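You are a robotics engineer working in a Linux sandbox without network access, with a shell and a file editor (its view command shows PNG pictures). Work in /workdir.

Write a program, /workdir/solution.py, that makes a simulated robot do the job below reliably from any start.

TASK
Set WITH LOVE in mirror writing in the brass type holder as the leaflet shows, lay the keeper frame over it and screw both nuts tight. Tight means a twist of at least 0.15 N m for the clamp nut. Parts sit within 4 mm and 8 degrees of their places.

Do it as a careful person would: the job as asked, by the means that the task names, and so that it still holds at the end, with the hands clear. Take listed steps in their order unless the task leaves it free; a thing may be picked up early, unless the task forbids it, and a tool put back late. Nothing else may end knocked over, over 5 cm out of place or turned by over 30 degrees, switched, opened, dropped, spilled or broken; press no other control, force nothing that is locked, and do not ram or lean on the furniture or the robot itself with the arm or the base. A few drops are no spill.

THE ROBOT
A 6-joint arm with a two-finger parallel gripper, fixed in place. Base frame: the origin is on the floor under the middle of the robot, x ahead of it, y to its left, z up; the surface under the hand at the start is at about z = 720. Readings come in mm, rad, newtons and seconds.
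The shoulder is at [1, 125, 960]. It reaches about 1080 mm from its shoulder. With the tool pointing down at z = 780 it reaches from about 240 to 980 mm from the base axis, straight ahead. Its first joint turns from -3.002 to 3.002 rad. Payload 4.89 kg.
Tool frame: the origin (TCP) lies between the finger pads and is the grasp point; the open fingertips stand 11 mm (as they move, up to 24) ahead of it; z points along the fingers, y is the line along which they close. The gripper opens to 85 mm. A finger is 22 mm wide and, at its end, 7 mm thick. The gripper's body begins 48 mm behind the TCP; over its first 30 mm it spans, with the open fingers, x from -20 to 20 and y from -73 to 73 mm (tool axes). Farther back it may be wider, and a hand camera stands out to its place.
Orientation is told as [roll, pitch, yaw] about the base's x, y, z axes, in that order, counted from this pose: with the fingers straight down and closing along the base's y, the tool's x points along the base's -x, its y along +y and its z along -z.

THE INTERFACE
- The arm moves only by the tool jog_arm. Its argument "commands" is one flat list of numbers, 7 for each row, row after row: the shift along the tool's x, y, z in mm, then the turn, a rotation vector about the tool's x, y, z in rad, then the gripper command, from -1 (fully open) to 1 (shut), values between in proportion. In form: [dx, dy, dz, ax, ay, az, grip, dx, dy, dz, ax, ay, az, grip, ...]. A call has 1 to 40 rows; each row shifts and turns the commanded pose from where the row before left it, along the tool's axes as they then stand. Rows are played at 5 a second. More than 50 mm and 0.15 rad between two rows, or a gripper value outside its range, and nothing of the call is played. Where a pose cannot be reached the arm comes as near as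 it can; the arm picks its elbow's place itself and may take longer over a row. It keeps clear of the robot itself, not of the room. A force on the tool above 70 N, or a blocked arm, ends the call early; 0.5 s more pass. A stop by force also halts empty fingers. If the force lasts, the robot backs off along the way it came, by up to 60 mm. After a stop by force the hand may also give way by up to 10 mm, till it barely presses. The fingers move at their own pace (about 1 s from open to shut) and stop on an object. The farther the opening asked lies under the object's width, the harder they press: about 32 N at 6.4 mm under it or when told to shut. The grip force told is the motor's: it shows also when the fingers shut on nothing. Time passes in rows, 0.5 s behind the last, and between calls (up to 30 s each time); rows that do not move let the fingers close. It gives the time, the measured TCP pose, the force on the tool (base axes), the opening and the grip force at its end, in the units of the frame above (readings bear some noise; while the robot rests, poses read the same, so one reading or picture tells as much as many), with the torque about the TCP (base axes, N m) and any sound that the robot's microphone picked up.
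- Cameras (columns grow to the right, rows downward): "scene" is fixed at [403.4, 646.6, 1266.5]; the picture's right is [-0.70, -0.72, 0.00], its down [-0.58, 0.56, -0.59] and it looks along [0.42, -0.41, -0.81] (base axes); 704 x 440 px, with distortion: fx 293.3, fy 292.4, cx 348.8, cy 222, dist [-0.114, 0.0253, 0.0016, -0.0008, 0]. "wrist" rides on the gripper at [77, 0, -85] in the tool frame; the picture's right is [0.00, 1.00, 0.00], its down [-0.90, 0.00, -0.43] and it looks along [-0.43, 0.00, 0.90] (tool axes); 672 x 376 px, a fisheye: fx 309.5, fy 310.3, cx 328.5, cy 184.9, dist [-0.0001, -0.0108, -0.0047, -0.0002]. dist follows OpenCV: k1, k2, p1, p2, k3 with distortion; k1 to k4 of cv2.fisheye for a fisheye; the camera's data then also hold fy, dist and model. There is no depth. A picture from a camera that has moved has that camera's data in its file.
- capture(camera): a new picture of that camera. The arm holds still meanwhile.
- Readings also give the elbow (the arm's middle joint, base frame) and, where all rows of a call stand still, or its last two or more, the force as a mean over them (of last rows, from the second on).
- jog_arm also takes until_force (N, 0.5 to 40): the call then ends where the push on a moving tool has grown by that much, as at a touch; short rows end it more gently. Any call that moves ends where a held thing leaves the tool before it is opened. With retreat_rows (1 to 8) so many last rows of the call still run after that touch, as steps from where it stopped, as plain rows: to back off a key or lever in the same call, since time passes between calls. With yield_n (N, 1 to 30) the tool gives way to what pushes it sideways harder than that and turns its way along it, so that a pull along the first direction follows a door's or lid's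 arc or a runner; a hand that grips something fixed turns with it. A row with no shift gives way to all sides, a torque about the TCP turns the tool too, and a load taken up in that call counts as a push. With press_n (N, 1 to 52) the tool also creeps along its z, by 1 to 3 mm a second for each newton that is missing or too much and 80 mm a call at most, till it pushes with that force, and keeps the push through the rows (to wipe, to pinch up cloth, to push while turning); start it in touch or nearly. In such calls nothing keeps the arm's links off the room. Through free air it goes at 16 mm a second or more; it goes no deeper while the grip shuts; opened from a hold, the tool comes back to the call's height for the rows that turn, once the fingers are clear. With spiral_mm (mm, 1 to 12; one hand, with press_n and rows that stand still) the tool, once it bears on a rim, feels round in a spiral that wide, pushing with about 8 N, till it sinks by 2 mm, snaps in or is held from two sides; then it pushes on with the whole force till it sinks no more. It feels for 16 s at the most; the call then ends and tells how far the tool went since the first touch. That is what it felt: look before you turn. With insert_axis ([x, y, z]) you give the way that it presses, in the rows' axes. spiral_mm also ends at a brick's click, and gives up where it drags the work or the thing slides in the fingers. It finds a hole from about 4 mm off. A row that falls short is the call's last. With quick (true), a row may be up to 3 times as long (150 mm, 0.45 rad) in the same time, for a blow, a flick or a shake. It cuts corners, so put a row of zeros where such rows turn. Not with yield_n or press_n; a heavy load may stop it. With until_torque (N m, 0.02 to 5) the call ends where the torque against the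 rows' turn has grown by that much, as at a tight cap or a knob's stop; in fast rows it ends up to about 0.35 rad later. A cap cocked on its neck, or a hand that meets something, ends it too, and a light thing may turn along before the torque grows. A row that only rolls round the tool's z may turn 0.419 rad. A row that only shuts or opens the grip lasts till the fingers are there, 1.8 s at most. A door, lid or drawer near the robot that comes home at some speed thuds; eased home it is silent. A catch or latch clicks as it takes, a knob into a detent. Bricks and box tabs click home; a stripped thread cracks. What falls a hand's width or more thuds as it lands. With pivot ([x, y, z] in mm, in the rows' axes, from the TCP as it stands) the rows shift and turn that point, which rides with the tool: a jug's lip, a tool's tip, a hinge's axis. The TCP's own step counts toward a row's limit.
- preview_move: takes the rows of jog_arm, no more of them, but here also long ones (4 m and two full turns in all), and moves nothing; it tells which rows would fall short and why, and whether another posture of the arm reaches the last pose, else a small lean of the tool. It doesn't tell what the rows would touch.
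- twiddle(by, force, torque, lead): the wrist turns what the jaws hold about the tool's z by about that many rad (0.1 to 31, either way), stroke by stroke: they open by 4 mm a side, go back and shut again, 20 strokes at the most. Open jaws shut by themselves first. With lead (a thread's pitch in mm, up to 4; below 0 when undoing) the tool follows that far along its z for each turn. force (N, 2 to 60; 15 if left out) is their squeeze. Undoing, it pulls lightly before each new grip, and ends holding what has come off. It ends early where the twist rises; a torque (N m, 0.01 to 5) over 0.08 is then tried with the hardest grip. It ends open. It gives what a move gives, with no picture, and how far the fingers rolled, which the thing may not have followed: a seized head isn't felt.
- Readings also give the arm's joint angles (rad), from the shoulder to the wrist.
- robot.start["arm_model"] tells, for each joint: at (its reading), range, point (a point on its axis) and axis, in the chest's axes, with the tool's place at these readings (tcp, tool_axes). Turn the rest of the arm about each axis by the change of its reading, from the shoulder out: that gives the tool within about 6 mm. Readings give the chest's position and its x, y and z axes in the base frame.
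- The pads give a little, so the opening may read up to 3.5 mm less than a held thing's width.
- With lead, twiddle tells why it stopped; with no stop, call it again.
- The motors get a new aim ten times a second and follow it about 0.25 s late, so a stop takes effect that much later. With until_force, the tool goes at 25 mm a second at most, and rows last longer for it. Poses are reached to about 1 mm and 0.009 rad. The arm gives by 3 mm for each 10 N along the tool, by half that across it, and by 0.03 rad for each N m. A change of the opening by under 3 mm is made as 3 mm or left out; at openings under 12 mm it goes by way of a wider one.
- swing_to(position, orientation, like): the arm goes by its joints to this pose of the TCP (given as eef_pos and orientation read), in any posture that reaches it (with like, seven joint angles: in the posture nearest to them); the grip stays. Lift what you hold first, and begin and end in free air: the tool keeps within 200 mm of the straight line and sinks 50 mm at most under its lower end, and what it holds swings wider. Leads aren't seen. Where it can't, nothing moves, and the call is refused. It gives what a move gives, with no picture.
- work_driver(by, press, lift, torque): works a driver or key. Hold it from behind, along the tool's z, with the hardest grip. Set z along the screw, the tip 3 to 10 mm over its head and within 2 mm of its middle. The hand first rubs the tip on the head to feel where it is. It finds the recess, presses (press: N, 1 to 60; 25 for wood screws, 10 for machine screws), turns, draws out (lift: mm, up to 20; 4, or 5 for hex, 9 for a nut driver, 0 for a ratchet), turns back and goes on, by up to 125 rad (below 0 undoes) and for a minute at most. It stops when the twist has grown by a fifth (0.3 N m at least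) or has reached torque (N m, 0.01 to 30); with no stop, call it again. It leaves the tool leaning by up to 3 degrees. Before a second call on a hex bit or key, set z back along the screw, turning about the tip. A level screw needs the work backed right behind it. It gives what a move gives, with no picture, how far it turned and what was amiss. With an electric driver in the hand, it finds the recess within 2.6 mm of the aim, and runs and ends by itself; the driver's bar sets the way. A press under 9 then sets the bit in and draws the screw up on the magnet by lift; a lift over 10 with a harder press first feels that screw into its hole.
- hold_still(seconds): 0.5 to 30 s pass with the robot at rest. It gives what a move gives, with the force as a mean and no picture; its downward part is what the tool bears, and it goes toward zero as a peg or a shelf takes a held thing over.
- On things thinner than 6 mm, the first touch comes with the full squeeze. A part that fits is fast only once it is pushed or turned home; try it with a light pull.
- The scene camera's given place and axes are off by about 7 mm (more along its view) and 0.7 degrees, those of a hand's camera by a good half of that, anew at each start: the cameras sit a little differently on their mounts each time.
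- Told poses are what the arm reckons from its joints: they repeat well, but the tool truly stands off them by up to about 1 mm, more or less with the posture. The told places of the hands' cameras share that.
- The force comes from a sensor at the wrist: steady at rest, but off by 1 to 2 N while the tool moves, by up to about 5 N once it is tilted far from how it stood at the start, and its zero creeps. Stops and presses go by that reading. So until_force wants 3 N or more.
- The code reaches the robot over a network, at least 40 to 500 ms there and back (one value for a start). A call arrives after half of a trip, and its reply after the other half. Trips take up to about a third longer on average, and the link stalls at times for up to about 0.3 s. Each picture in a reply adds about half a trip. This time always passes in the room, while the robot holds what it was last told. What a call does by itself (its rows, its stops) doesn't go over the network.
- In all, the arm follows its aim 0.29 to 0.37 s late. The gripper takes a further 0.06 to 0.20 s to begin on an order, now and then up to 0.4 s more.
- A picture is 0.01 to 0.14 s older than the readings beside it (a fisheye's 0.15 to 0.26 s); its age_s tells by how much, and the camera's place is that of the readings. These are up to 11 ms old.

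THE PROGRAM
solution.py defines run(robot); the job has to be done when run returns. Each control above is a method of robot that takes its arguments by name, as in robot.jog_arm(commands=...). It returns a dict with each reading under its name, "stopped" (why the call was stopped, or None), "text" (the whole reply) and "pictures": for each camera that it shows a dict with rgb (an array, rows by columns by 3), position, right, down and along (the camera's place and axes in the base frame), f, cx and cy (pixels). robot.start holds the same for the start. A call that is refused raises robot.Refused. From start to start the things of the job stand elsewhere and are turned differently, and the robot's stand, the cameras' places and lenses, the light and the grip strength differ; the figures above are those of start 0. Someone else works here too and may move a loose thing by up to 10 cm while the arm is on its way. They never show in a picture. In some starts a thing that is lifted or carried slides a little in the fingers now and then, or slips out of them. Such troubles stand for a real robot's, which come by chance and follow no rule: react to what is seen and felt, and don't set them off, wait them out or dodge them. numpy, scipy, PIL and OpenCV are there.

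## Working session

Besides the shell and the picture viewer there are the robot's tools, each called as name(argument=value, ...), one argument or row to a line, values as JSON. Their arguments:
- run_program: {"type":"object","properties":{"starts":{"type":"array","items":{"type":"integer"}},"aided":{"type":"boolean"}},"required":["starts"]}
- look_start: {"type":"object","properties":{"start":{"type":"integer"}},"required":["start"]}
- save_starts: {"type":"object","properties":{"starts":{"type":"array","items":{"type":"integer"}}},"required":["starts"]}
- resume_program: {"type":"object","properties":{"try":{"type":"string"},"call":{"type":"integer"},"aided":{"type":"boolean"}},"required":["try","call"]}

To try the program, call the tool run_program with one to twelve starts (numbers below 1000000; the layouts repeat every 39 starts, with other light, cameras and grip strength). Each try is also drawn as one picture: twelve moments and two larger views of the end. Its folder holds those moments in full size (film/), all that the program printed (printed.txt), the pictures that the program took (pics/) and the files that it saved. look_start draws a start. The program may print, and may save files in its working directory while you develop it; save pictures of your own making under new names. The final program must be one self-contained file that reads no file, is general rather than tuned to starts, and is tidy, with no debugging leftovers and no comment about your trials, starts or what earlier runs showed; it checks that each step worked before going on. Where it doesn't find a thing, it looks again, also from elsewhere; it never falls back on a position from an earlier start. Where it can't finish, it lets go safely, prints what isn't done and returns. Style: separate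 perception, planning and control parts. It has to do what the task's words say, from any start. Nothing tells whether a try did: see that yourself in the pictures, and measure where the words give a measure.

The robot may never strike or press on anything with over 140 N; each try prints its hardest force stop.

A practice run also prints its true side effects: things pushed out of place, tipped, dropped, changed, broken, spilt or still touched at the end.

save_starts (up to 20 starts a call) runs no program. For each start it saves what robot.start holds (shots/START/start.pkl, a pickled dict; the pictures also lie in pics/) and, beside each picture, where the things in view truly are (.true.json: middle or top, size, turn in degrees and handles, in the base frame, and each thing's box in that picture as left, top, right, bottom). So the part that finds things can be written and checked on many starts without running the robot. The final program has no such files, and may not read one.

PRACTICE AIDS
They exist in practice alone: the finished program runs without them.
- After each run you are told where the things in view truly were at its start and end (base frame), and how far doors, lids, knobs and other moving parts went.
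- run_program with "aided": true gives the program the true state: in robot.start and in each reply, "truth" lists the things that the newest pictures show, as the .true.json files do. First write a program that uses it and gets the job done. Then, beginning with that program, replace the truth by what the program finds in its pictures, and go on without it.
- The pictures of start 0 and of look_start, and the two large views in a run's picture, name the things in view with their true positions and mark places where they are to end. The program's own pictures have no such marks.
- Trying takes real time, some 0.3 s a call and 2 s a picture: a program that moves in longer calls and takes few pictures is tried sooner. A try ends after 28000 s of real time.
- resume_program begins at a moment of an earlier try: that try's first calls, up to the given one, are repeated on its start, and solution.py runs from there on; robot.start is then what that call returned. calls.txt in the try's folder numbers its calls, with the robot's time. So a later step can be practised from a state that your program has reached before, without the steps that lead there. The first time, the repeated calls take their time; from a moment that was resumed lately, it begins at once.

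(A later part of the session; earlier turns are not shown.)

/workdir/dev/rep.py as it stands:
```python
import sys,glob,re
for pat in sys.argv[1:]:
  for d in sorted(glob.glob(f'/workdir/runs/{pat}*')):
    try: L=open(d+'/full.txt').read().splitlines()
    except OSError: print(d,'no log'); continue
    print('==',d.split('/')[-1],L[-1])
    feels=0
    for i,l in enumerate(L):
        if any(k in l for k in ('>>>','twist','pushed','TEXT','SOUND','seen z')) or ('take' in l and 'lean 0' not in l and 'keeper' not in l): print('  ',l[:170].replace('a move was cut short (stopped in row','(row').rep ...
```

```bash
cd /workdir && cat src/e_plan.py src/f_control.py
```

```text
# ======================================================================================
# Planning: what the arm reaches, and how parts are taken and turned
# ======================================================================================

class Kinematics:
    """The arm's own model of its joints."""

    def __init__(self, start):
        model = start["arm_model"]
        self.home, self.limits = np.array(model["at"]), np.array(model["range"])
        self.points, self.axes = np.array(model["point"]), np.array(model["axis"])
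        self.chest = make_pose(np.transpose(start["chest axes"]), start["chest position"])
        self.tool = make_pose(np.transpose(model["tool_axes"]), model["tcp"])

    def forward(self, joints):
        """The tool's pose, its shift and turn for a turn of each joint, and the joints' places."""
        link, points, axes = self.chest, [], []
        for point, axis, angle in zip(self.points, self.axes, joints - self.home):
            points.append(apply(link, point))
            axes.append(link[:3, :3] @ axis)
            link = link @ shift(*point) @ turn(axis, angle) @ shift(*-point)
        tool = link @ self.tool
        return tool, np.hstack([np.cross(axes, tool[:3, 3] - points), axes]).T, points

    def solve(self, pose, margin=0.06):
        """The joint angles for a pose in the arm's usual posture, or None if it is out of reach.

        The elbow is not quite stretched, nor does the upper arm lean back toward the robot's body.
        """
        joints, scale = self.home.copy(), np.array([1, 1, 1, 300, 300, 300.0])
        for _ in range(40):
            roll = (inverse(self.forward(joints)[0]) @ pose)[:2, :2]
            joints[-1] = wrap(joints[-1] + np.arctan2(roll[1, 0] - roll[0, 1], roll[0, 0] + roll[1, 1]))
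            tool, slopes, _ = self.forward(joints)
            miss = scale * np.concatenate([pose[:3, 3] - tool[:3, 3],
                                           tool[:3, :3] @ rotation_between(tool, pose)])
            if np.linalg.norm(miss) < 1.0:
                movable = self.limits[:, 1] > self.limits[:, 0]
                room = np.minimum(joints - self.limits[:, 0], self.limits[:, 1] - joints)
                clear = room[movable].min() > margin and room[3] > 3 * margin and joints[1] > margin - 0.4
                return joints if clear else None
            step = np.linalg.lstsq(scale[:, None] * slopes, miss, rcond=1e-4)[0]
            joints = joints + step * min(1.0, 0.4 / np.abs(step).max())
        return None

    def reaches(self, pose):
        return self.solve(pose) is not None

    def upright_near(self, pose):
        """The pose with the fingers straight down, drawn in toward the robot if need be."""
        poses = [drawn_in(plumbed(pose), inward) for inward in (0, 30, 60, 100)]
        return next(filter(self.reaches, poses), pose)

    def wrist_boxes(self, joints):
        return [centred_box(55, 55, -62, 62).placed(shift(*point)) for point in self.forward(joints)[2][4:6]]

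    def route(self, start, goal):
        """Poses on a straight line that turn the tool the way round that the wrist allows."""
        first, last = self.solve(start, margin=-0.1), self.solve(goal, margin=0.0)
        if first is None or last is None or abs(last[-1] - first[-1]) < 2.0:
            return [goal]
        return [make_pose(self.forward(first + part * (last - first))[0][:3, :3],
                          start[:3, 3] + part * (goal[:3, 3] - start[:3, 3]))
                for part in (0.25, 0.5, 0.75)] + [goal]


@dataclass
class Grasp:
    tool: np.ndarray            # the tool's pose in the part's frame
    span: float                 # the part's width between the pads
    opening: float              # how far the fingers open to come and go
    squared: np.ndarray = None  # the tool's pose in that frame once the pads have squared the part
    worth: float = 0.0

    def __post_init__(self):
        self.squared = self.tool if self.squared is None else self.squared


def make_grasp(tip, span, opening, across=Y, angle=0.0, flip=0.0):
    """The fingers close along a part's x or y axis, and lean from its z axis by an angle about that."""
    square = turn(Z, heading(across) + np.pi / 2) @ FINGERS_DOWN
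    return Grasp(shift(*tip) @ turn(across, angle) @ square @ turn(Z, flip) @ shift(z=-tip_ahead(span)),
                 span, opening)


def way_out(tool):
    """The steepest way up that leaves a part between the open pads untouched."""
    return unit(Z - tool[:3, 1] * tool[2, 1])


def setting_grasps(kind):
    """Grasps for an upright part, best first. The pads end short of where a slug meets the one before it."""
    if kind == KEEPER:
        return [make_grasp((x, 0, height), 2 * KEEPER_HALF[1], opening, flip=flip) for height in (-0.5, 1.0)
                for x in (0, 20, -20, 40, -40) for opening in (58, 52) for flip in (0, np.pi)]
    if kind == NUT:
        return [make_grasp((offset, 0, HUB_HEIGHT + height), 2 * NUT_RADIUS, opening, angle=lean * DEG)
                for lean in (0, 8, -8, 16, -16) for height in (1.5, 3.5) for offset in (0, 5, -5) for opening in (34, 28)]
    offset = WIDTH[kind] / 2 - PAD_HALF_WIDTH - 0.5
    return [make_grasp((offset, 0, height), 2 * BODY_HALF, opening, flip=flip)
            for height in (7.5, 10.5) for flip in (0, np.pi) for opening in (32, 26)]


def bar_grasps():
    """Grasps by one of the keeper's long bars, with a finger in its window and the hand leaning across."""
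    span, middle = KEEPER_HALF[1] - WINDOW_HALF[1], (KEEPER_HALF[1] + WINDOW_HALF[1]) / 2
    grasps = []
    for lean, x, height, side, flip in product((0, 6, 9, -8, 12, 16, -16, 23, -23, 30, -30), (0, 30, -30),
                                               (0.0, 1.5), (-1, 1), (0, np.pi)):
        tips, tool = shift(x, side * middle, height), make_grasp((0, 0, 0), span, span, flip=flip).tool
        grasps.append(Grasp(tips @ turn(X, -side * lean * DEG) @ tool, span,
                            span + (9 if abs(lean) < 20 else 6), tips @ tool))
    return grasps


def lean_cost(tool, up):
    """How near a grasp comes to the most that the hand may lean; the camera's side allows less."""
    lean = np.arccos(np.clip(-tool[:3, 2] @ up, -1, 1))
    return lean / ((58 if tool[:3, 0] @ up > 0 else 38) * DEG)


def sheet(side, reach, low, high, step):
    """Points that cover an upright rectangle through a part's z axis."""
    return np.array([a * side + z * Z for a in np.linspace(-reach, reach, round(2 * reach / step) + 1)
                     for z in np.linspace(low, high, round((high - low) / step) + 1)])


def grip_faces(kind):
    """For each way to pinch a part: the axes across and along the pads, the span, where they may and may not bear."""
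    nowhere = np.zeros((0, 3))
    if kind == NUT:
        return [(Y, X, 2 * NUT_RADIUS, sheet(X, 3, HUB_HEIGHT, NUT_HEIGHT, 1.2), nowhere)]
    half, top = WIDTH[kind] / 2, body_height(kind) - CHAMFER
    return [(Y, X, 2 * BODY_HALF, sheet(X, half, FOOT_HEIGHT, top, 1.5), sheet(X, half, 0, FOOT_HEIGHT, 2.5)),
            (X, Y, 2 * half, sheet(Y, BODY_HALF, 0, top, 1.5), nowhere)]


def turning_grasps(kind, before, after):
    """Grasps, best first, that keep the pads off the ground in one posture of a part and in another."""
    hull, ups, grasps = shape_of(kind).hull, (before[2, :3], after[2, :3]), []
    for across, side, span, face, foot in grip_faces(kind):
        if abs(across @ ups[0]) > 0.6 or abs(across @ ups[1]) > 0.1:
            continue
        tips = sheet(side, 14, 0, 24, 0.7)
        for angle in np.arange(-180, 180, 6) * DEG:
            back = turn(across, angle)[:3, 2]
            wide = np.cross(across, back)
            if min(back @ up for up in ups) < np.cos(60 * DEG):
                continue

            def covered(points, margin):
                offsets = points - tips[:, None]
                return ((offsets @ back > -margin) & (np.abs(offsets @ wide) < PAD_HALF_WIDTH + margin)).sum(1)

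            first, second = (tips @ up - PAD_HALF_WIDTH * abs(wide @ up) - (span / 2 + 12) * abs(across @ up)
                             - (hull @ up).min() for up in ups)
            area = 2.0 * covered(face, 0) * (covered(foot, 1.5) == 0)
            worth = (np.sqrt(np.minimum(area, 170)) - 0.4 * np.maximum(1.2 - second, 0)
                     - 0.05 * np.linalg.norm(tips - face.mean(0), axis=1))
            for clearance in (1.2, 5, 11.5):
                allowed = (first > clearance) & (second > -2.5) & (area > 24)
                best = np.where(allowed, worth, -np.inf).argmax()
                for flip, gap in np.ndindex(2, 2) if allowed.any() else ():
                    grasp = make_grasp(tips[best], span, span + (12, 7)[gap], across, angle, flip * np.pi)
                    cost = max(lean_cost(grasp.tool, up) for up in ups)
                    grasp.worth = worth[best] - 2 * cost - gap
                    grasps += [grasp] * bool(cost <= 1)
    return sorted(grasps, key=lambda grasp: -grasp.worth)


def standing_postures(pose):
    """Upright, or for a slug on its front or back so nearly that it rocks onto its sole when let go."""
    return [turn(X, np.sign(pose[2, 1]) * 14 * DEG) if abs(pose[2, 1]) > 0.8 else np.eye(4)]


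def search_pattern(step, rings):
    """Level offsets to try one after another, the nearest first."""
    offsets = [(step * (i - rings), step * (j - rings)) for i, j in np.ndindex(2 * rings + 1, 2 * rings + 1)]
    return sorted((offset for offset in offsets if np.hypot(*offset) < step * (rings + 0.3)), key=np.linalg.norm)


class Planner:
    """Chooses grasps and places that the arm reaches and that keep the hand off everything else."""

    def __init__(self, kinematics, holder, obstacles, permits):
        """Permits is asked last about each pose of the tool."""
        self.kinematics, self.holder, self.obstacles, self.permits = kinematics, holder, obstacles, permits
        self.grounds = [TABLE.placed(holder), BOARD.widened(1.5).placed(holder), LEAFLET.placed(holder)]

    def fits(self, tool, opening, room):
        """Whether the open hand can come to this pose with that much room beside the things around."""
        above = shift(*20 * way_out(tool)) @ tool
        hand = [box.placed(pose) for box in hand_boxes(opening) for pose in (tool, above)]
        if least_gap(hand, self.grounds) < 0.3 or least_gap(hand, self.obstacles) < room:
            return False
        joints = self.kinematics.solve(tool)
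        return (joints is not None and self.kinematics.reaches(raised(above, self.holder[2, 3] + CLEAR_HEIGHT))
                and least_gap(self.kinematics.wrist_boxes(joints), self.grounds + self.obstacles) > 0
                and self.permits(tool))

    def choose(self, poses, grasps, rooms=(4, 2, 0.3)):
        """The first grasp that fits one of a part's poses, with as much room as can be had."""
        for room in rooms:
            for grasp in grasps:
                for pose in poses:
                    if self.fits(pose @ grasp.tool, grasp.opening, room):
                        return pose, grasp
        return None

    def like_poses(self, kind, pose):
        """The poses of a part that cannot be told from this one, as far as they matter for a grasp."""
        if kind == NUT and abs(pose[2, 2]) > 0.9:
            square = level_pose(pose[:3, 3], heading(self.holder[:3, 0])) @ turn(Y, np.pi * (pose[2, 2] < 0))
            return [square @ turn(Z, angle * DEG) for angle in (0, 180, 45, -45, 135, -135, 90, -90)]
        return [pose, pose @ turn(Z, np.pi)] if kind in SYMMETRIC else [pose]

    def for_setting(self, kind, pose):
        return self.choose(self.like_poses(kind, pose), setting_grasps(kind))

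    def free_place(self, kind, posture, grasp, near, next_grasps=()):
        """A pose on the board, close to a point, where a part can be put down and then taken again."""
        shape, top = shape_of(kind), self.holder[2, 3] - HOLDER_HEIGHT
        spots = level_grid(self.holder @ shift(0, -20), (260, 100), 20).reshape(-1, 3)
        turns = [level_pose((0, 0, 0), heading(self.holder[:3, 0])) @ yaw @ posture for yaw in yaws(12)]
        for room in (12, 4):
            for spot in sorted(spots, key=lambda point: apart(point, near)):
                if least_gap([centred_box(10, 10, -HOLDER_HEIGHT, 10).placed(shift(*spot))], self.obstacles) < room + 6:
                    continue
                for axes in turns:
                    place = shape.resting(shift(*spot - shape.middle(axes)) @ axes, top)
                    if (least_gap([shape.bounds(place)], self.obstacles) > room + 4
                            and BOARD.placed(self.holder).under(shape.bounds(place).corners()).all()
                            and self.fits(shift(z=4) @ place @ grasp.squared, grasp.opening, room)
                            and (not next_grasps or self.choose([place], next_grasps, (room,)))):
                        return place
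        return None

    def for_moving(self, kind, poses, posture, grasps):
        """A pose, grasp and place to bring a part into a posture from which it can be taken further."""
        chosen = self.choose(poses, grasps)
        if chosen is None:
            return None
        if tilt_of(posture) < 45 * DEG:
            following = setting_grasps(kind)[::20] if kind == KEEPER else []
        else:
            following = turning_grasps(kind, posture, standing_postures(posture)[0])[:2]
        place = self.free_place(kind, posture, chosen[1], poses[0][:3, 3], following)
        return None if place is None else (*chosen, place)

    def for_turning(self, kind, pose):
        """A move that stands a part up, or else lays it where it can be stood up next."""
        poses = self.like_poses(kind, pose) if kind == NUT else [pose]
        lying = sorted(lying_postures(kind)[:-1], key=lambda posture: -posture[2, :3] @ pose[2, :3])
        plans = (self.for_moving(kind, poses, posture, turning_grasps(kind, poses[0], posture))
                 for posture in standing_postures(pose) + lying)
        return next(filter(None, plans), None)

    def for_stray(self, spot, first_yaw):
        """The lowest pose from which the open fingers close round a spot without meeting what belongs there."""
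        heights = (1.5 - HOLDER_HEIGHT, 1.2, KEEPER_THICKNESS + 1.2, STUD_HEIGHT + 0.8)
        for height, offset, yaw in product(heights, (0, 5, -5, 9, -9), (0, 90, 45, -45)):
            tips = level_pose([*spot[:2], self.holder[2, 3] + height],
                              heading(self.holder[:3, 0]) + (first_yaw + yaw) * DEG) @ shift(offset)
            tool = tips @ FINGERS_DOWN @ shift(z=-tip_ahead(12))
            if all(self.fits(tool, share * STRAY_OPENING, 0.3) for share in (1, 0.5, 0)):
                return tool
        return None

    def open_spot(self, near):
        """A point on the board, close to another, with room all round."""
        spots = level_grid(self.holder @ shift(0, -70, -HOLDER_HEIGHT), (240, 40), 20).reshape(-1, 3)
        column = centred_box(15, 15, 0, 30)
        return max(spots, key=lambda spot: min(least_gap([column.placed(shift(*spot))], self.obstacles), 30)
                   - 0.02 * apart(spot, near))

    def for_pushing(self, kind, pose):
        """The first and last pose of a stroke with shut fingers that pushes a hemmed-in part into the open."""
        shape, strokes = shape_of(kind), []
        hull, middle = apply(pose, shape.hull), shape.middle(pose)
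        room = least_gap([shape.bounds(pose)], self.obstacles)
        for yaw in yaws(24):
            way = yaw[:3, 1]
            behind = middle + way * (((hull - middle) @ way).min() - PAD_THICKNESS - 4)
            first = shift(*behind[:2], hull[:, 2].min() + 2 + tip_ahead(0)) @ yaw @ FINGERS_DOWN
            rooms = [least_gap([shape.bounds(shift(*step * way) @ pose)], self.obstacles) for step in (10, 20, 30)]
            last = shift(*34 * way) @ first
            if min(rooms) > min(room, 0) - 1 and self.fits(first, 0, 0.3) and self.fits(last, 0, -3):
                strokes.append((rooms[-1], first, last))
        return max(strokes, key=lambda stroke: stroke[0])[1:] if strokes else None


# ======================================================================================
# Control: the arm, its grip and its sense of touch
# ======================================================================================

class Arm:
    """Moves the tool by poses in the base frame. The aim is the pose that was commanded last."""
    ROW_SHIFT, ROW_TURN, CALL_ROWS = 45.0, 0.14, 40
    BODY_ZONE = 680.0
    SLACK = np.array([0.65] * 3 + [0.0055] * 3)

    def __init__(self, robot):
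        self.robot, self.grip, self.rest_moment = robot, -1.0, np.zeros(3)
        self.kinematics = Kinematics(robot.start)
        self._read(robot.start)
        self.aim = self.pose
        self.clear_height = self.pose[2, 3]

    def _read(self, reply):
        self.pose = make_pose(Rotation.from_euler("xyz", reply["orientation"]).as_matrix(),
                              reply["eef_pos"]) @ FINGERS_DOWN
        self.moment = np.array(reply["moment"], float) - self.rest_moment
        self.opening, self.squeeze = reply["grip_width"], reply["gripper_force"]

    def _rows(self, way, pace, sweep=ROW_TURN):
        rows, here = [], self.aim
        for goal in way:
            travel, twist = goal[:3, 3] - here[:3, 3], rotation_between(here, goal)
            count = int(np.ceil(max(np.linalg.norm(travel) / pace, np.linalg.norm(twist) / sweep) - 1e-6))
            for _ in range(count):
                rows.append([*(travel @ here[:3, :3] / count), *(twist / count), self.grip])
                here = shift(*travel / count) @ here @ turn(twist / count)
        return rows

    def _route(self, way):
        return [step for start, goal in zip([self.aim, *way], way) for step in self.kinematics.route(start, goal)]

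    def _way_to(self, goal):
        """Up to the clear height, across with the fingers straight down, and down to the goal."""
        first, last = raised(self.aim, self.clear_height), raised(goal, self.clear_height)
        return [first, self.kinematics.upright_near(first), self.kinematics.upright_near(last), last, goal]

    def _still(self, count):
        return [[0, 0, 0, 0, 0, 0, self.grip]] * count

    def _play(self, rows, **options):
        """Plays rows. Returns why they were stopped, or None."""
        for first in range(0, len(rows), self.CALL_ROWS):
            batch = rows[first:first + self.CALL_ROWS]
            try:
                reply = self.robot.jog_arm(commands=np.ravel(batch).tolist(), **options)
            except self.robot.Refused as refusal:
                raise Trouble(f"a move was refused ({refusal})")
            self._read(reply)
            if reply["stopped"]:
                self.aim = self.pose
                return reply["stopped"]
            for row in batch:
                self.aim = self.aim @ shift(*row[:3]) @ turn(row[3:6])
        return None

    def picture(self):
        return self.robot.capture(camera="wrist")["pictures"]["wrist"]

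    def move(self, *way, pace=ROW_SHIFT):
        """Goes through free air, by way of the given poses."""
        stopped = self._play(self._rows(self._route(way), pace) + self._still(1))
        if stopped or np.linalg.norm(self.pose[:3, 3] - way[-1][:3, 3]) > 6:
            self.aim = self.pose
            raise Trouble(f"a move was cut short ({stopped or 'out of reach'})")

    def travel(self, goal):
        self.move(*self._way_to(goal))

    def keeps_off_body(self, goal):
        """Whether the arm would keep clear of the robot's body on its way to a pose. Near that, the robot is asked."""
        if np.hypot(*goal[:2, 3]) > self.BODY_ZONE:
            return True
        rows = self._rows(self._route(self._way_to(goal)), pace=1000, sweep=np.pi) + self._still(1)
        try:
            return "would meet" not in self.robot.preview_move(commands=np.ravel(rows).tolist())["text"]
        except self.robot.Refused:
            return True

    def settle(self, goal, axes, slack=1.0):
        """Moves to a pose and corrects what the reading still shows amiss along and about the axes."""
        self.move(goal, pace=12)
        for _ in range(3):
            miss = np.concatenate([(self.pose[:3, 3] - goal[:3, 3]) @ axes,
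                                   goal[:3, :3] @ rotation_between(goal, self.pose) @ axes])
            miss *= np.abs(miss) > slack * self.SLACK
            if not miss.any():
                return
            self.aim = nudged(goal, miss, axes)
            self.move(goal)

    def feel(self, goal, force, pace=2.0):
        """Goes toward a pose till it meets something. Returns whether it did."""
        start, way = self.aim, unit(goal[:3, 3] - self.aim[:3, 3])
        met = bool(self._play(self._rows([goal], pace), until_force=force))
        if met:
            self.aim = shift(*way * (way @ (self.pose[:3, 3] - start[:3, 3]))) @ start
        return met

    def open_to(self, opening):
        self.grip = float(np.clip(1 - 2 * opening / FULL_OPENING, -1, 1))
        self._play(self._still(1))

    @property
    def squeezes(self):
        return self.grip > 0.9

    def holds(self, span):
        return self.squeezes and span - 3.5 < self.opening < span + 1.8

    def tare(self):
        self._play(self._still(3))
        self.rest_moment, self.moment = self.rest_moment + self.moment, np.zeros(3)

    def roll(self, angle, until_torque=None):
        """Turns the tool about its own axis. Returns whether the torque stopped it."""
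        count = int(np.ceil(abs(angle) / (0.2 if until_torque else 0.4)))
        options = {"until_torque": until_torque} if until_torque else {}
        return bool(self._play([[0, 0, 0, 0, 0, angle / count, self.grip]] * count, **options))
```

```bash
cd /workdir && cat src/g_job.py; tail -n 62 src/dz_bench.py | tail -n 42
```

```text
# ======================================================================================
# The job
# ======================================================================================

@dataclass
class Load:
    """The part in the hand; held is its pose in the tool's frame, origin the pose that it was taken from."""
    kind: str
    grasp: Grasp
    held: np.ndarray
    origin: np.ndarray


class Job:
    TRIES = 8
    LEAD_IN = 24.0
    SWING = 0.52                            # to either side; any farther and the fingers would meet the type
    NUT_OPENING = 26.0
    TIGHT_ENOUGH, TIGHT_AIM = 0.19, 0.29    # N m

    def __init__(self, robot):
        self.robot, self.arm = robot, Arm(robot)
        self.bench, self.load, self.dropped = Bench(self.arm), None, False
        self.misses = []    # the poses of the grasps that have failed since the last good one

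    def steps(self):
        """Each step with the number of tries that it is given."""
        return [("measure the holder", self.measure_holder, 4),
                ("look over the bench", self.take_stock, 4),
                ("set the line of type", self.set_line, 24),
                ("lay the keeper frame on", self.lay_keeper, 12),
                ("screw the first nut tight", lambda: self.screw_nut(1), 8),
                ("screw the second nut tight", lambda: self.screw_nut(-1), 8),
                ("see that the spare letters are in place", self.tidy_up, 4)]

    def run(self):
        steps = self.steps()
        while steps and self.attempt(*steps[0]):
            steps.pop(0)
        self.withdraw()
        print("Not done: " + "; ".join(step[0] for step in steps) if steps else "Done.")

    def attempt(self, name, step, tries):
        for _ in range(tries):
            try:
                step()
                return True
            except MISHAPS as trouble:
                print(f"Could not yet {name}: {trouble}.")
                self.let_go()
        return False

    def planner(self, leave_out=None):
        return Planner(self.arm.kinematics, self.bench.holder, self.bench.obstacles(leave_out), self.permits)

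    def permits(self, tool):
        return not any(alike(tool, miss, 5, 9 * DEG) for miss in self.misses) and self.arm.keeps_off_body(tool)

    def settle(self, tool):
        self.arm.settle(tool, self.bench.holder[:3, :3])

    # ---- getting to know the bench

    def measure_holder(self):
        arm, bench = self.arm, self.bench
        bench.find_holder(self.robot.start)
        arm.clear_height = bench.holder[2, 3] + CLEAR_HEIGHT
        views = bench.gauge_holder()
        probe = bench.holder @ shift(y=-(HOLDER_HALF[1] + POCKET_HALF[1]) / 2, z=tip_ahead(0)) @ FINGERS_DOWN
        arm.open_to(0)
        arm.travel(shift(z=22) @ probe)
        self.settle(arm.aim)
        felt = arm.feel(shift(z=-10) @ probe, 4, pace=1)
        height = arm.pose[2, 3] - tip_ahead(0)
        arm.move(raised(arm.aim, arm.clear_height))
        arm.open_to(FULL_OPENING)
        if not felt:
            raise Trouble("the holder's rim is not where it seems")
        bench.pin_height(views, height)

    def take_stock(self):
        self.bench.find_keeper()
        self.bench.survey(self.bench.row(-90) + [self.bench.point(x, 50) for x in (190, -190)])

    # ---- taking and letting go

    def reach_round(self, tool, opening):
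        """Brings the open fingers down round a part."""
        arm, out = self.arm, way_out(tool)
        self.misses.append(tool)
        arm.open_to(opening)
        arm.travel(shift(*self.LEAD_IN * out) @ tool)
        self.settle(arm.aim)
        if arm.feel(tool, 5, pace=3):
            if np.linalg.norm(arm.aim[:3, 3] - tool[:3, 3]) > 2.5:
                arm.move(shift(*self.LEAD_IN * out) @ tool, pace=10)
                raise Trouble("the fingers met something on their way down")
            arm.move(shift(*0.8 * out) @ arm.aim)

    def take(self, kind, pose, grasp):
        arm, tool = self.arm, pose @ grasp.tool
        self.reach_round(tool, grasp.opening)
        amiss = apply(inverse(arm.pose), tool[:3, 3]) * (X + Z)      # along y the closing pads centre the part
        self.load = Load(kind, grasp, shift(*amiss) @ inverse(grasp.squared), pose)
        arm.open_to(0)
        if not arm.holds(grasp.span):
            self.release()
            raise Trouble(f"the fingers did not close on the {name_of(kind)}")
        self.misses.clear()
        arm.move(shift(z=self.LEAD_IN) @ arm.aim, pace=8)
        self.check_load()

    def give_up_on(self, kind):
        self.misses.clear()
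        raise Trouble(f"no way is left to take the {name_of(kind)}")

    def check_load(self):
        if not self.arm.holds(self.load.grasp.span):
            raise Trouble(f"the {name_of(self.load.kind)} left the fingers")

    def measure_load(self):
        """Looks how the part sits in the hand, since it may have slid."""
        self.check_load()
        held, support = fit_held(self.bench.picture(), self.load.kind, self.load.held)
        if support > 0.4:
            self.load.held = held

    def release(self, opening=None):
        arm, load = self.arm, self.load
        arm.open_to(opening or load.grasp.opening)
        self.load = None
        arm.move(shift(*self.LEAD_IN * way_out(arm.aim)) @ arm.aim, pace=8)

    def put_down(self, place):
        arm, kind, tool = self.arm, self.load.kind, place @ inverse(self.load.held)
        arm.travel(shift(z=self.LEAD_IN) @ tool)
        self.check_load()
        arm.feel(shift(z=-4) @ tool, 4, pace=1.5)
        self.release()
        self.bench.expect(kind, place)

    def lower_onto(self, seat, hover, slack, offsets):
        """Lets the load down till it is within some slack of its seat. From a rim it is lifted and tried beside."""
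        arm = self.arm
        for x, y in [(0, 0), *offsets]:
            self.measure_load()
            tool = seat @ shift(x, y) @ inverse(self.load.held)
            self.settle(shift(z=hover) @ tool)
            arm.feel(shift(z=-5) @ tool, 5 if self.load.kind == NUT else 7, pace=1.8)
            self.check_load()
            if arm.pose[2, 3] < tool[2, 3] + slack:
                return
            arm.move(raised(arm.aim, tool[2, 3] + hover + 3), pace=8)
        raise Trouble(f"the {name_of(self.load.kind)} does not go down into its place")

    def carry(self, pose):
        self.arm.travel(pose @ inverse(self.load.held))

    def push_clear(self, first, last):
        arm = self.arm
        arm.open_to(0)
        arm.travel(shift(z=self.LEAD_IN) @ first)
        if not arm.feel(first, 5, pace=3):
            arm.feel(last, 8, pace=4)
        arm.move(shift(z=self.LEAD_IN) @ arm.aim, pace=8)
        arm.move(raised(arm.aim, arm.clear_height))

    def fetch(self, kind, near):
        """Takes a slug or nut upright into the hand. One that lies is stood up, one hemmed in pushed clear."""
        for _ in range(6):
            self.arm.open_to(FULL_OPENING)
            thing = self.bench.find(kind, near)
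            reading, planner = thing.reading, self.planner(thing)
            if reading.face_up and (chosen := planner.for_setting(kind, reading.pose)):
                self.take(kind, *chosen)
                self.bench.things.remove(thing)
                return
            if plan := planner.for_turning(reading.kind, reading.pose):
                self.take(reading.kind, *plan[:2])
                self.bench.things.remove(thing)
                self.put_down(plan[2])
            elif stroke := planner.for_pushing(reading.kind, reading.pose):
                self.push_clear(*stroke)
                self.bench.things.remove(thing)
                self.bench.expect(reading.kind, shift(*0.85 * (stroke[1] - stroke[0])[:3, 3]) @ reading.pose)
            else:
                self.give_up_on(kind)
        raise Trouble(f"the {name_of(kind)} does not come to stand upright")

    def lift_off(self, tool):
        """Pinches whatever lies at a place, and sets it down on the board to be looked at there."""
        arm, spot = self.arm, self.planner().open_spot(tool[:3, 3])
        arm.open_to(STRAY_OPENING)
        arm.travel(shift(z=35) @ tool)
        self.settle(arm.aim)
        if arm.feel(tool, 5, pace=3):
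            arm.move(shift(z=1.2) @ arm.aim)
        arm.open_to(0)
        if arm.opening > 4:
            arm.move(raised(arm.aim, arm.clear_height + 15), pace=8)
            landing = make_pose(tool[:3, :3], spot + (tip_ahead(12) + 1) * Z)
            arm.move(raised(landing, arm.aim[2, 3]), shift(z=38) @ landing, pace=25)
            arm.feel(landing, 4)
            self.bench.things.append(Thing(spot + 7 * Z))
        arm.open_to(arm.opening + 10)
        arm.move(raised(arm.aim, arm.clear_height), pace=8)
        arm.open_to(FULL_OPENING)

    def clear_holder(self):
        """Takes off the holder what has fallen on it. Returns whether there was anything."""
        for count, yaw in enumerate((0, 90, 45, 180)):
            spot = self.bench.stray()
            tool = None if spot is None else self.planner().for_stray(spot, yaw)
            if tool is None:
                return count > 0 or spot is not None
            self.lift_off(tool)
        return True

    def let_go(self):
        """After a mishap: puts down what is in the hand and brings the open hand up clear."""
        arm, load = self.arm, self.load
        try:
            if load and arm.holds(load.grasp.span):
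                arm.move(raised(arm.aim, arm.clear_height), pace=10)
                place = None if load.kind == KEEPER else self.planner().free_place(
                    load.kind, np.eye(4), load.grasp, arm.pose[:3, 3])
                self.put_down(load.origin if place is None else place)
            elif load:
                self.dropped = True
                self.bench.last_seen[load.kind] = np.append(arm.pose[:2, 3], self.bench.point(0, 0)[2])
            self.load = None
            if arm.squeezes:
                arm.open_to(arm.opening + 5)
            arm.move(raised(arm.aim, arm.clear_height), pace=10)
            arm.open_to(FULL_OPENING)
        except MISHAPS as trouble:
            print(f"While making safe: {trouble}.")

    def withdraw(self):
        self.let_go()
        try:
            self.arm.travel(self.arm.kinematics.upright_near(raised(self.arm.aim, self.arm.clear_height + 100)))
        except MISHAPS as trouble:
            print(f"While withdrawing: {trouble}.")

    # ---- the slugs

    def set_line(self):
        bench = self.bench
        while len(bench.line) < len(LINE):
            if self.clear_holder() and bench.line:
                self.check_line()
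            self.fetch(LINE[len(bench.line)], self.arm.pose[:3, 3])
            self.insert_slug()
            self.check_line()

    def check_line(self):
        if not self.bench.last_is_seated():
            raise Trouble(f"the {name_of(self.bench.line.pop()[0])} does not stand in its place")

    def insert_slug(self):
        """Lowers the slug into the pocket beside the line's end, and slides it up to that."""
        arm, bench, kind = self.arm, self.bench, self.load.kind
        end = POCKET_HALF[0] - sum(WIDTH[other] for other, _ in bench.line)
        home = shift(end - WIDTH[kind] / 2, 0, -POCKET_DEPTH)
        room = end + POCKET_HALF[0] - WIDTH[kind]
        seat = bench.holder @ shift(-min(2.5, room / 2)) @ home
        farther = [(-gap, 0) for gap in (4, 9) if gap + 3.5 < room]
        self.carry(seat @ shift(0, -62, 38))
        self.lower_onto(seat, 26, POCKET_DEPTH / 2,
                        [(0, 0), (0, 1.2), (0, -1.2), (-1.2, 0), (1.2, 0), *farther, (0, 2.4), (0, -2.4)])
        arm.move(shift(z=1.2) @ arm.aim)
        gap = (inverse(arm.aim @ self.load.held) @ bench.holder @ home)[0, 3]
        if not arm.feel(shift(*(gap + 5) * bench.holder[:3, 0]) @ arm.aim, 4, pace=1) and bench.line:
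            raise Trouble(f"the {name_of(bench.line.pop()[0])} is missing from the line")
        self.release(27)
        bench.line.append((kind, home))
        arm.travel(raised(arm.aim, arm.clear_height))
        arm.open_to(FULL_OPENING)

    # ---- the keeper

    def lay_keeper(self):
        """Takes the keeper across its width; from where that cannot be done, it is first moved by one bar."""
        arm, bench = self.arm, self.bench
        for _ in range(5):
            arm.open_to(FULL_OPENING)
            pose, planner = bench.find_keeper(), self.planner(KEEPER)
            if bench.keeper_is_on():
                return
            if chosen := planner.for_setting(KEEPER, pose):
                self.take(KEEPER, *chosen)
                self.carry(bench.holder @ shift(z=30))
                self.lower_onto(bench.holder, STUD_HEIGHT + 4, 8, search_pattern(1.15, 2))
                self.release(54)
                bench.expect(KEEPER, bench.holder)
                arm.move(raised(arm.aim, arm.clear_height))
            elif abs(pose[2, 1]) > np.sin(5 * DEG) and (chosen := planner.choose([pose], bar_grasps())):
                self.drag_flat(*chosen)
            elif plan := planner.for_moving(KEEPER, [pose], np.eye(4), bar_grasps()):
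                self.take(KEEPER, *plan[:2])
                self.put_down(plan[2])
            else:
                self.give_up_on(KEEPER)
        raise Trouble("it does not lie flat on the holder")

    def drag_flat(self, pose, grasp):
        """Draws a keeper that leans on something away from that, with one finger in its window."""
        arm, downhill = self.arm, unit(-pose[2, 1] * pose[:3, 1] * (X + Y))
        self.reach_round(pose @ grasp.tool, grasp.opening)
        start = arm.aim
        arm.feel(shift(*32 * downhill) @ start, 6, pace=3)
        self.bench.expect(KEEPER, shift(*0.85 * (arm.aim - start)[:3, 3]) @ pose)
        arm.move(shift(*-3 * downhill) @ arm.aim)
        arm.move(raised(arm.aim, arm.clear_height), pace=8)

    # ---- the nuts

    def screw_nut(self, side):
        self.arm.open_to(FULL_OPENING)
        height = self.bench.nut_height(side)
        if height is None:
            self.start_nut(side)
            height = self.bench.nut_height(side)
        if height is None:
            raise Trouble("the nut is not on its stud")
        torque = self.tighten_nut(side, height)
        self.leave_nut()
        height = self.bench.nut_height(side)
        if height is None or height > KEEPER_THICKNESS + 1.8:
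            raise Trouble("the nut is not down on the keeper frame")
        if torque < self.TIGHT_ENOUGH:
            raise Trouble("the nut turns without coming tight")

    def start_nut(self, side):
        """Fetches a nut and lets it down on a stud as far as the thread."""
        seat = self.bench.holder @ shift(side * STUD_X, 0, STUD_HEIGHT - PLAIN_TIP) @ turn(Z, np.pi)
        self.clear_holder()
        self.fetch(NUT, seat[:3, 3])
        self.carry(shift(z=18) @ seat)
        self.lower_onto(seat, PLAIN_TIP + 4, PLAIN_TIP / 2, search_pattern(1.15, 2))
        self.load = None
        self.leave_nut()

    def leave_nut(self):
        self.arm.open_to(self.NUT_OPENING)
        self.arm.move(raised(self.arm.aim, self.arm.clear_height), pace=10)
        self.arm.open_to(FULL_OPENING)

    def nut_grip(self, side, height):
        """The tool's pose where a stroke begins, on a nut that stands at that height over the holder."""
        tips = max(height, KEEPER_THICKNESS) + HUB_HEIGHT + 2
        return (self.bench.holder @ shift(side * STUD_X, 0, tips + tip_ahead(2 * NUT_RADIUS))
                @ FINGERS_DOWN @ turn(Z, -self.SWING))

    def regrip_nut(self, side, height):
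        arm = self.arm
        arm.open_to(self.NUT_OPENING)
        arm.settle(self.nut_grip(side, height), self.bench.holder[:3, :3], slack=1.6)
        arm.open_to(0)
        if not arm.holds(2 * NUT_RADIUS):
            raise Trouble("the fingers did not close on the nut")

    def tighten_nut(self, side, height):
        """Turns a nut down stroke by stroke. Returns the torque that it took in the end."""
        arm, descent = self.arm, THREAD_PITCH * self.SWING / np.pi
        arm.open_to(self.NUT_OPENING + 2)
        arm.travel(shift(z=14) @ self.nut_grip(side, height))
        self.settle(arm.aim)
        if arm.feel(self.nut_grip(side, height), 6):
            raise Trouble("the fingers do not get down round the nut")
        twists = []
        for level in np.arange(min(height, STUD_HEIGHT - PLAIN_TIP), KEEPER_THICKNESS - 3, -descent):
            self.regrip_nut(side, level)
            if arm.roll(2 * self.SWING, until_torque=0.12):
                self.regrip_nut(side, level)
                twists.append(self.final_twist())
                if twists[-1] > self.TIGHT_AIM or sum(twist > self.TIGHT_ENOUGH for twist in twists) >= 3:
                    break
        return max(twists, default=0.0)

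    def final_twist(self):
        """Turns the nut on in small steps till the torque is ample or the pads slide. Returns its peak."""
        arm, peak = self.arm, 0.0
        arm.tare()
        for _ in range(round(2 * self.SWING / 0.07)):
            before = arm.moment[2]
            arm.roll(0.07)
            peak = max(peak, (before + arm.moment[2]) / 2)
            if peak > self.TIGHT_AIM:
                break
        return peak

    # ---- the spare letters

    def tidy_up(self):
        """If a part has fallen, sees to the spare letters that it may have hit."""
        if self.dropped:
            for kind, home in self.bench.spares.items():
                self.restore(kind, home)

    def restore(self, kind, home):
        """Puts a toppled or turned letter back. One that stands upright far off was put there, and is left."""
        homes = [home, home @ turn(Z, np.pi)] if kind in SYMMETRIC else [home]

        def nearest_home(pose):
            return min(homes, key=lambda place: np.linalg.norm(rotation_between(place, pose)))

        for _ in range(3):
            self.arm.open_to(FULL_OPENING)
            reading = self.bench.find(kind, home[:3, 3]).reading
            far_off = apart(reading.middle, home[:3, 3]) > 47
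            if reading.face_up and far_off or alike(reading.pose, nearest_home(reading.pose), 47, 18 * DEG):
                return
            self.fetch(kind, home[:3, 3])
            self.put_down(nearest_home(self.load.origin))
        raise Trouble(f"the {name_of(kind)} does not stay in its place")


def run(robot):
    Job(robot).run()
            views += [self.look(thing.spot, bearing, self.CLOSE) for bearing in (120, -120)]
            near = [spot for view in views for spot in self.blobs(view) if apart(spot, thing.spot) < 20]
            thing.spot = np.median(near, axis=0) if near else thing.spot
            elsewhere = [other.reading.kind for other in self.things if other.sure and other is not thing]
            examiner = Examiner(views, thing.spot, self.holder, self.blockers())
            reading = best_reading(examiner.upright(letters)
                                   + examiner.tipped([kind for kind in letters if kind not in elsewhere]))
        thing.examined = True
        self.record(thing, reading)
        self.notice(views[:2])

    def clear_up_doubts(self):
        for _ in range(24):
            doubtful = [thing for thing in self.things if not thing.examined and not thing.sure]
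            if doubtful:
                self.examine(min(doubtful, key=lambda thing: apart(thing.spot, self.arm.pose[:3, 3])))

    def may_be(self, thing, kind):
        """Of a slug that lies, the letter is hidden and only the width tells what it may be."""
        reading = thing.reading
        return reading is not None and (reading.kind == kind or NUT not in (kind, reading.kind)
                                        and not reading.face_up and abs(WIDTH[reading.kind] - WIDTH[kind]) <= 2)

    def find(self, kind, near):
        """Finds a loose part and measures it afresh. The search widens till it is found."""
        last = self.last_seen.get(kind, self.point(0, -60))
        round_last = [last + offset for offset in 70 * np.array([self.holder[:3, 0], -self.holder[:3, 0]])]
        searches = [([], 0), (round_last, 0), (self.row(-90), 0), (self.row(-210) + self.row(50), 0),
                    (self.row(-150) + self.row(20), 60), (self.row(-150) + self.row(20), -60)]
        for targets, bearing in searches:
            if targets:
                self.survey(targets, bearing)
            self.clear_up_doubts()
            candidates = [thing for thing in self.things if self.may_be(thing, kind)]
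            for thing in sorted(candidates, key=lambda t: (t.reading.kind != kind, apart(t.spot, near))):
                self.examine(thing)
                if self.may_be(thing, kind):
                    return thing
        raise Trouble(f"the {name_of(kind)} is not to be seen")

    def row(self, y):
        return [self.point(x, y) for x in (-280, -140, 0, 140, 280)]
```

View /workdir/runs/037_start63/film.png

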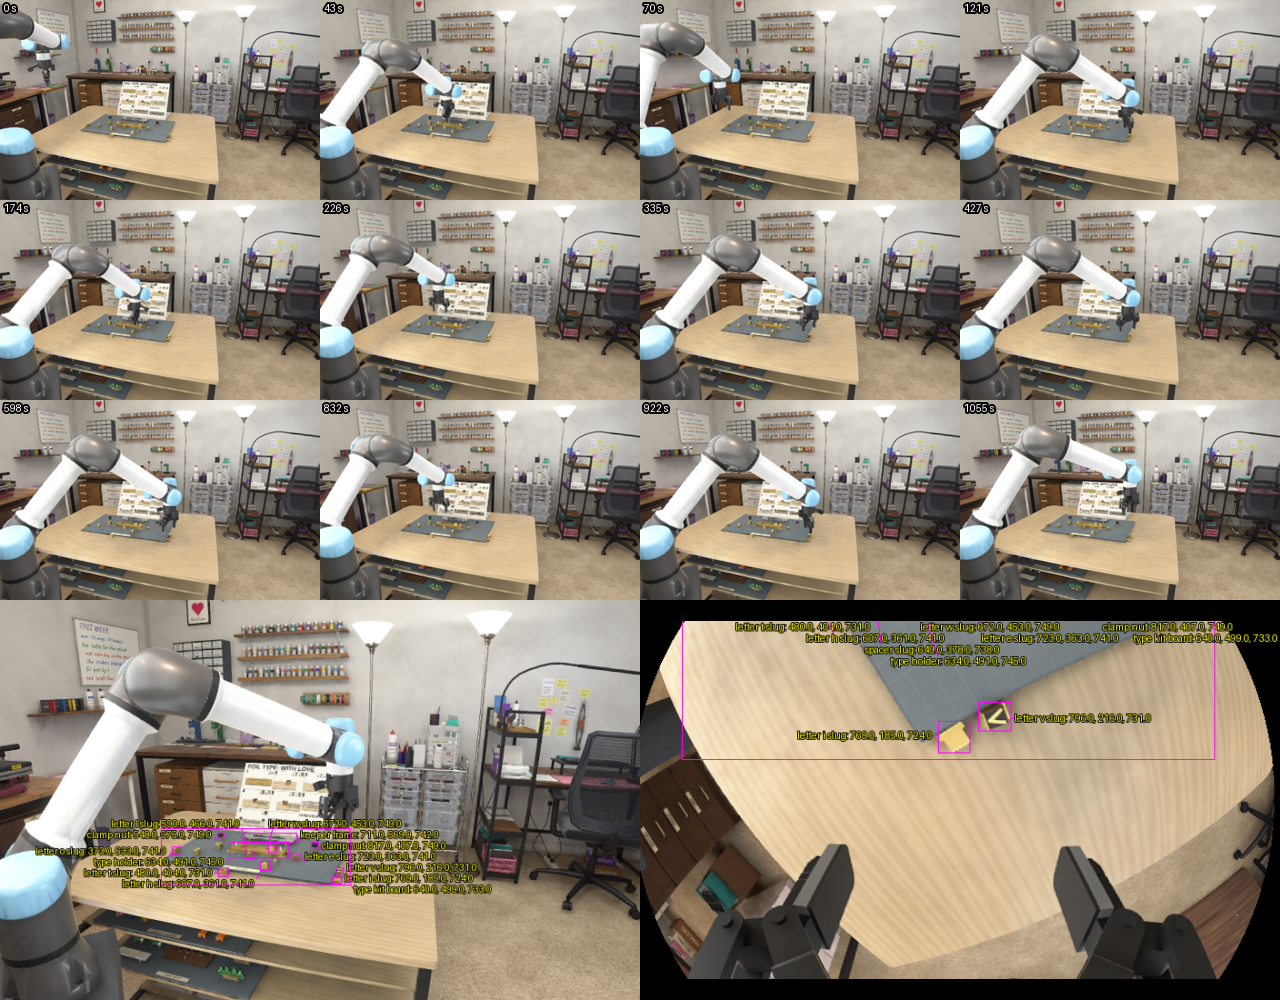

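```bash
cd /workdir && sed -n 330,340p runs/037_start63/calls.txt | cut -c1-700; ls dev; cat dev/sub.py; cat dev/common.py | head -60; nproc
```

```text
330 806.3 s jog_arm
331 806.6 s capture
332 814.8 s jog_arm
333 815.1 s capture
334 821.9 s jog_arm
335 823.0 s jog_arm
336 827.4 s jog_arm
337 828.6 s jog_arm
338 829.8 s jog_arm
339 831.4 s jog_arm
340 831.7 s capture
_b.py
_e.py
_res.py
b_drop.py
b_nut.py
base.py
c_blob.py
c_blob2.py
c_cal.py
c_cal2.py
c_hand.py
c_held.py
c_id.py
c_keep.py
c_line.py
c_mat.py
c_plan.py
c_reach.py
c_sight.py
c_spots.py
c_stray.py
c_tip.py
c_tmp.py
c_tmp2.py
cal.pkl
common.py
drops.py
geo1.py
geo2.py
m0.npy
mk_resume.py
mont.py
rep.py
sub.py
t_all.py
t_fine.py
t_log.py
t_nut.py
t_nut2.py
t_nut3.py
t_place.py
vis0.py
def sub(path, old, new, count=1):
    path='/workdir/'+path
    s=open(path).read()
    assert old in s, (path, old[:70])
    open(path,'w').write(s.replace(old,new,count))
def between(path, a, b, new):
    path='/workdir/'+path
    s=open(path).read(); i=s.index(a); j=s.index(b,i) if b else len(s)
    open(path,'w').write(s[:i]+new+s[j:])
K,V,D,B,E,F,G,T=['src/b_kit.py','src/c_vision.py','src/d_find.py','src/dz_bench.py','src/e_plan.py','src/f_control.py','src/g_job.py','dev/t_log.py']
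import sys,pickle,time,glob,json
sys.path.insert(0,'/workdir')
from lib import *
np.set_printoptions(precision=2,suppress=True,linewidth=200)
STARTS=[5,6,12,13,18,19,21,23,32,33,34,35]
def load(s): return pickle.load(open(f'/workdir/runs/006_start{s}/data.pkl','rb'))
def kind_of(name):
    return ' ' if name=='spacer slug' else name.split()[1].upper() if 'slug' in name else None
def draw(view,items,centre=None,half=60,scale=4):
    """items: (shape,pose,colour)"""
    im=np.clip(view.rgb[...,::-1],0,255).astype(np.uint8)
    o=np.zeros(2)
    if centre is not None:
        c=np.round(view.project(np.array([centre],float))[0]).astype(int)
        im=cv2.getRectSubPix(im,(2*half+1,2*half+1),(float(np.clip(c[0],-999,999)),float(np.clip(c[1],-999,999)))); o=c-half
    im=cv2.resize(im,None,fx=scale,fy=scale,interpolation=cv2.INTER_CUBIC)
    for shape,pose,col in items:
        rows=shape.visible(shape.edges,pose,view.eye)
        P=apply(pose,rows[:,:3]); P=P[view.shows(P)]
        for p in (view.project(P)-o+.5)*scale-.5:
            cv2.circle(im,(int(p[0]*4),int(p[1]*4)),4,col,-1,cv2.LINE_AA,2)
    return im
def montage(ims,cols,out='/workdir/v.png'):
    H=max(i.shape[0] for i in ims);W=max(i.shape[1] for i in ims)
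    M=np.zeros(((len(ims)+cols-1)//cols*H,cols*W,3),np.uint8)
    for k,i in enumerate(ims): M[k//cols*H:k//cols*H+i.shape[0],k%cols*W:k%cols*W+i.shape[1]]=i
    cv2.imwrite(out,M)
def label(im,text):
    cv2.putText(im,text,(3,14),0,0.45,(0,0,0),3); cv2.putText(im,text,(3,14),0,0.45,(255,255,255),1); return im
def pic(run,n):
    f=glob.glob(f'/workdir/runs/{run}/pics/{n:03d}_wrist.png')[0]
    j=json.load(open(f[:-3]+'json')); j={k:(np.array(v) if isinstance(v,list) else v) for k,v in j.items()}
    j['rgb']=cv2.imread(f)[...,::-1]; return j
def pics(run): return sorted(int(f.split('/')[-1].split('_')[0]) for f in glob.glob(f'/workdir/runs/{run}/pics/*_wrist.png'))
def mount_of(t,r): return make_pose(turn(np.array(r)/1000)[:3,:3],t)
def captures(run):
    calls=[int(l.split()[0]) for l in open(f'/workdir/runs/{run}/calls.txt') if 'capture' in l and l.split()[0].isdigit()]
    P=sorted({int(f.split('/')[-1].split('_')[0]) for f in glob.glob(f'/workdir/runs/{run}/pics/*.png')}); W=set(pics(run))
    return {c:n for c,n in zip(calls[::-1],[n for n in P if n>0][::-1]) if n in W}
2
```

```bash
cd /workdir && python3 dev/rep.py 037_start6[4-9] 037_start7 | cut -c1-200
```

```text
== 037_start64 [753 1335s] cpu 43
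   [22 44s] seen z 743.0 felt 743.7
   [529 950s]   twist 0.315, F 45 [85.8  0.2 36.1]
   [743 1319s]   twist 0.295, F 44 [-86.1  -0.3  36.6]
   [753 1335s] >>> Done.
== 037_start65 [1031 1995s] cpu 83
   [23 51s] seen z 743.0 felt 743.2
   [142 289s]   take 'T' lean 54 open 32.0 span 20.0
   [372 744s]   take 'E' lean 36 open 32.0 span 20.0
   [431 868s] >>> Could not yet lay the keeper frame on: (row 4: the held thing left the tool).
   [669 1332s]   twist 0.175, F 24 [85.7 -0.  35.8]
   [692 1362s]   twist 0.265, F 24 [85.6  0.1 35.7]
   [716 1394s]   twist 0.260, F 24 [85.5  0.2 36.4]
   [727 1411s]   twist 0.315, F 24 [86.2  0.2 36.6]
   [963 1888s]   twist 0.205, F 24 [-86.1  -0.2  35.9]
   [986 1920s]   twist 0.285, F 24 [-86.8   0.5  35.6]
   [1009 1953s]   twist 0.280, F 24 [-85.9   0.   35.6]
   [1031 1995s] >>> Done.
== 037_start66 [801 1432s] cpu 53
   [23 46s] seen z 743.0 felt 744.0
   [380 696s]   take 'nut' lean 8 open 34 span 21.6
   [573 1038s]   twist 0.305, F 41 [86.2 -0.3 35.7]
   [791 1416s]   twist 0.320, F 40 [-85.6  -0.1  36. ]
   [801 1432s] >>> Done.
== 037_start67 [863 1524s] cpu 68
   [23 44s] seen z 743.0 felt 744.2
   [140 242s]   take 'T' lean 27 open 32 span 20.0
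   [148 266s] >>> Could not yet set the line of type: (row 22: the held thing left the tool).
   [615 1073s]   twist 0.320, F 35 [85.5  0.2 36.6]
   [841 1488s]   twist 0.330, F 35 [-85.9  -0.   36. ]
   [863 1524s] >>> Done.
== 037_start69 [783 1432s] cpu 44
   [24 49s] seen z 743.0 felt 743.9
   [562 1028s]   twist 0.295, F 44 [85.9 -0.5 35.9]
   [773 1416s]   twist 0.315, F 44 [-86.    0.   36.6]
   [783 1432s] >>> Done.
== 037_start70 [844 1535s] cpu 70
   [23 48s] seen z 743.0 felt 743.8
   [83 162s]   take 'W' lean 36 open 32.0 span 20.0
   [281 536s]   take 'O' lean 54 open 32.0 span 20.0
   [618 1144s]   twist 0.320, F 35 [86.1 -0.3 36.3]
   [834 1519s]   twist 0.305, F 35 [-85.5  -0.2  35.7]
   [844 1535s] >>> Done.
== 037_start75 [773 1430s] cpu 42
   [22 48s] seen z 743.0 felt 743.5
   [548 1012s]   twist 0.330, F 38 [85.8 -0.9 36.5]
   [763 1413s]   twist 0.315, F 38 [-86.3   0.2  35.9]
   [773 1430s] >>> Done.
```

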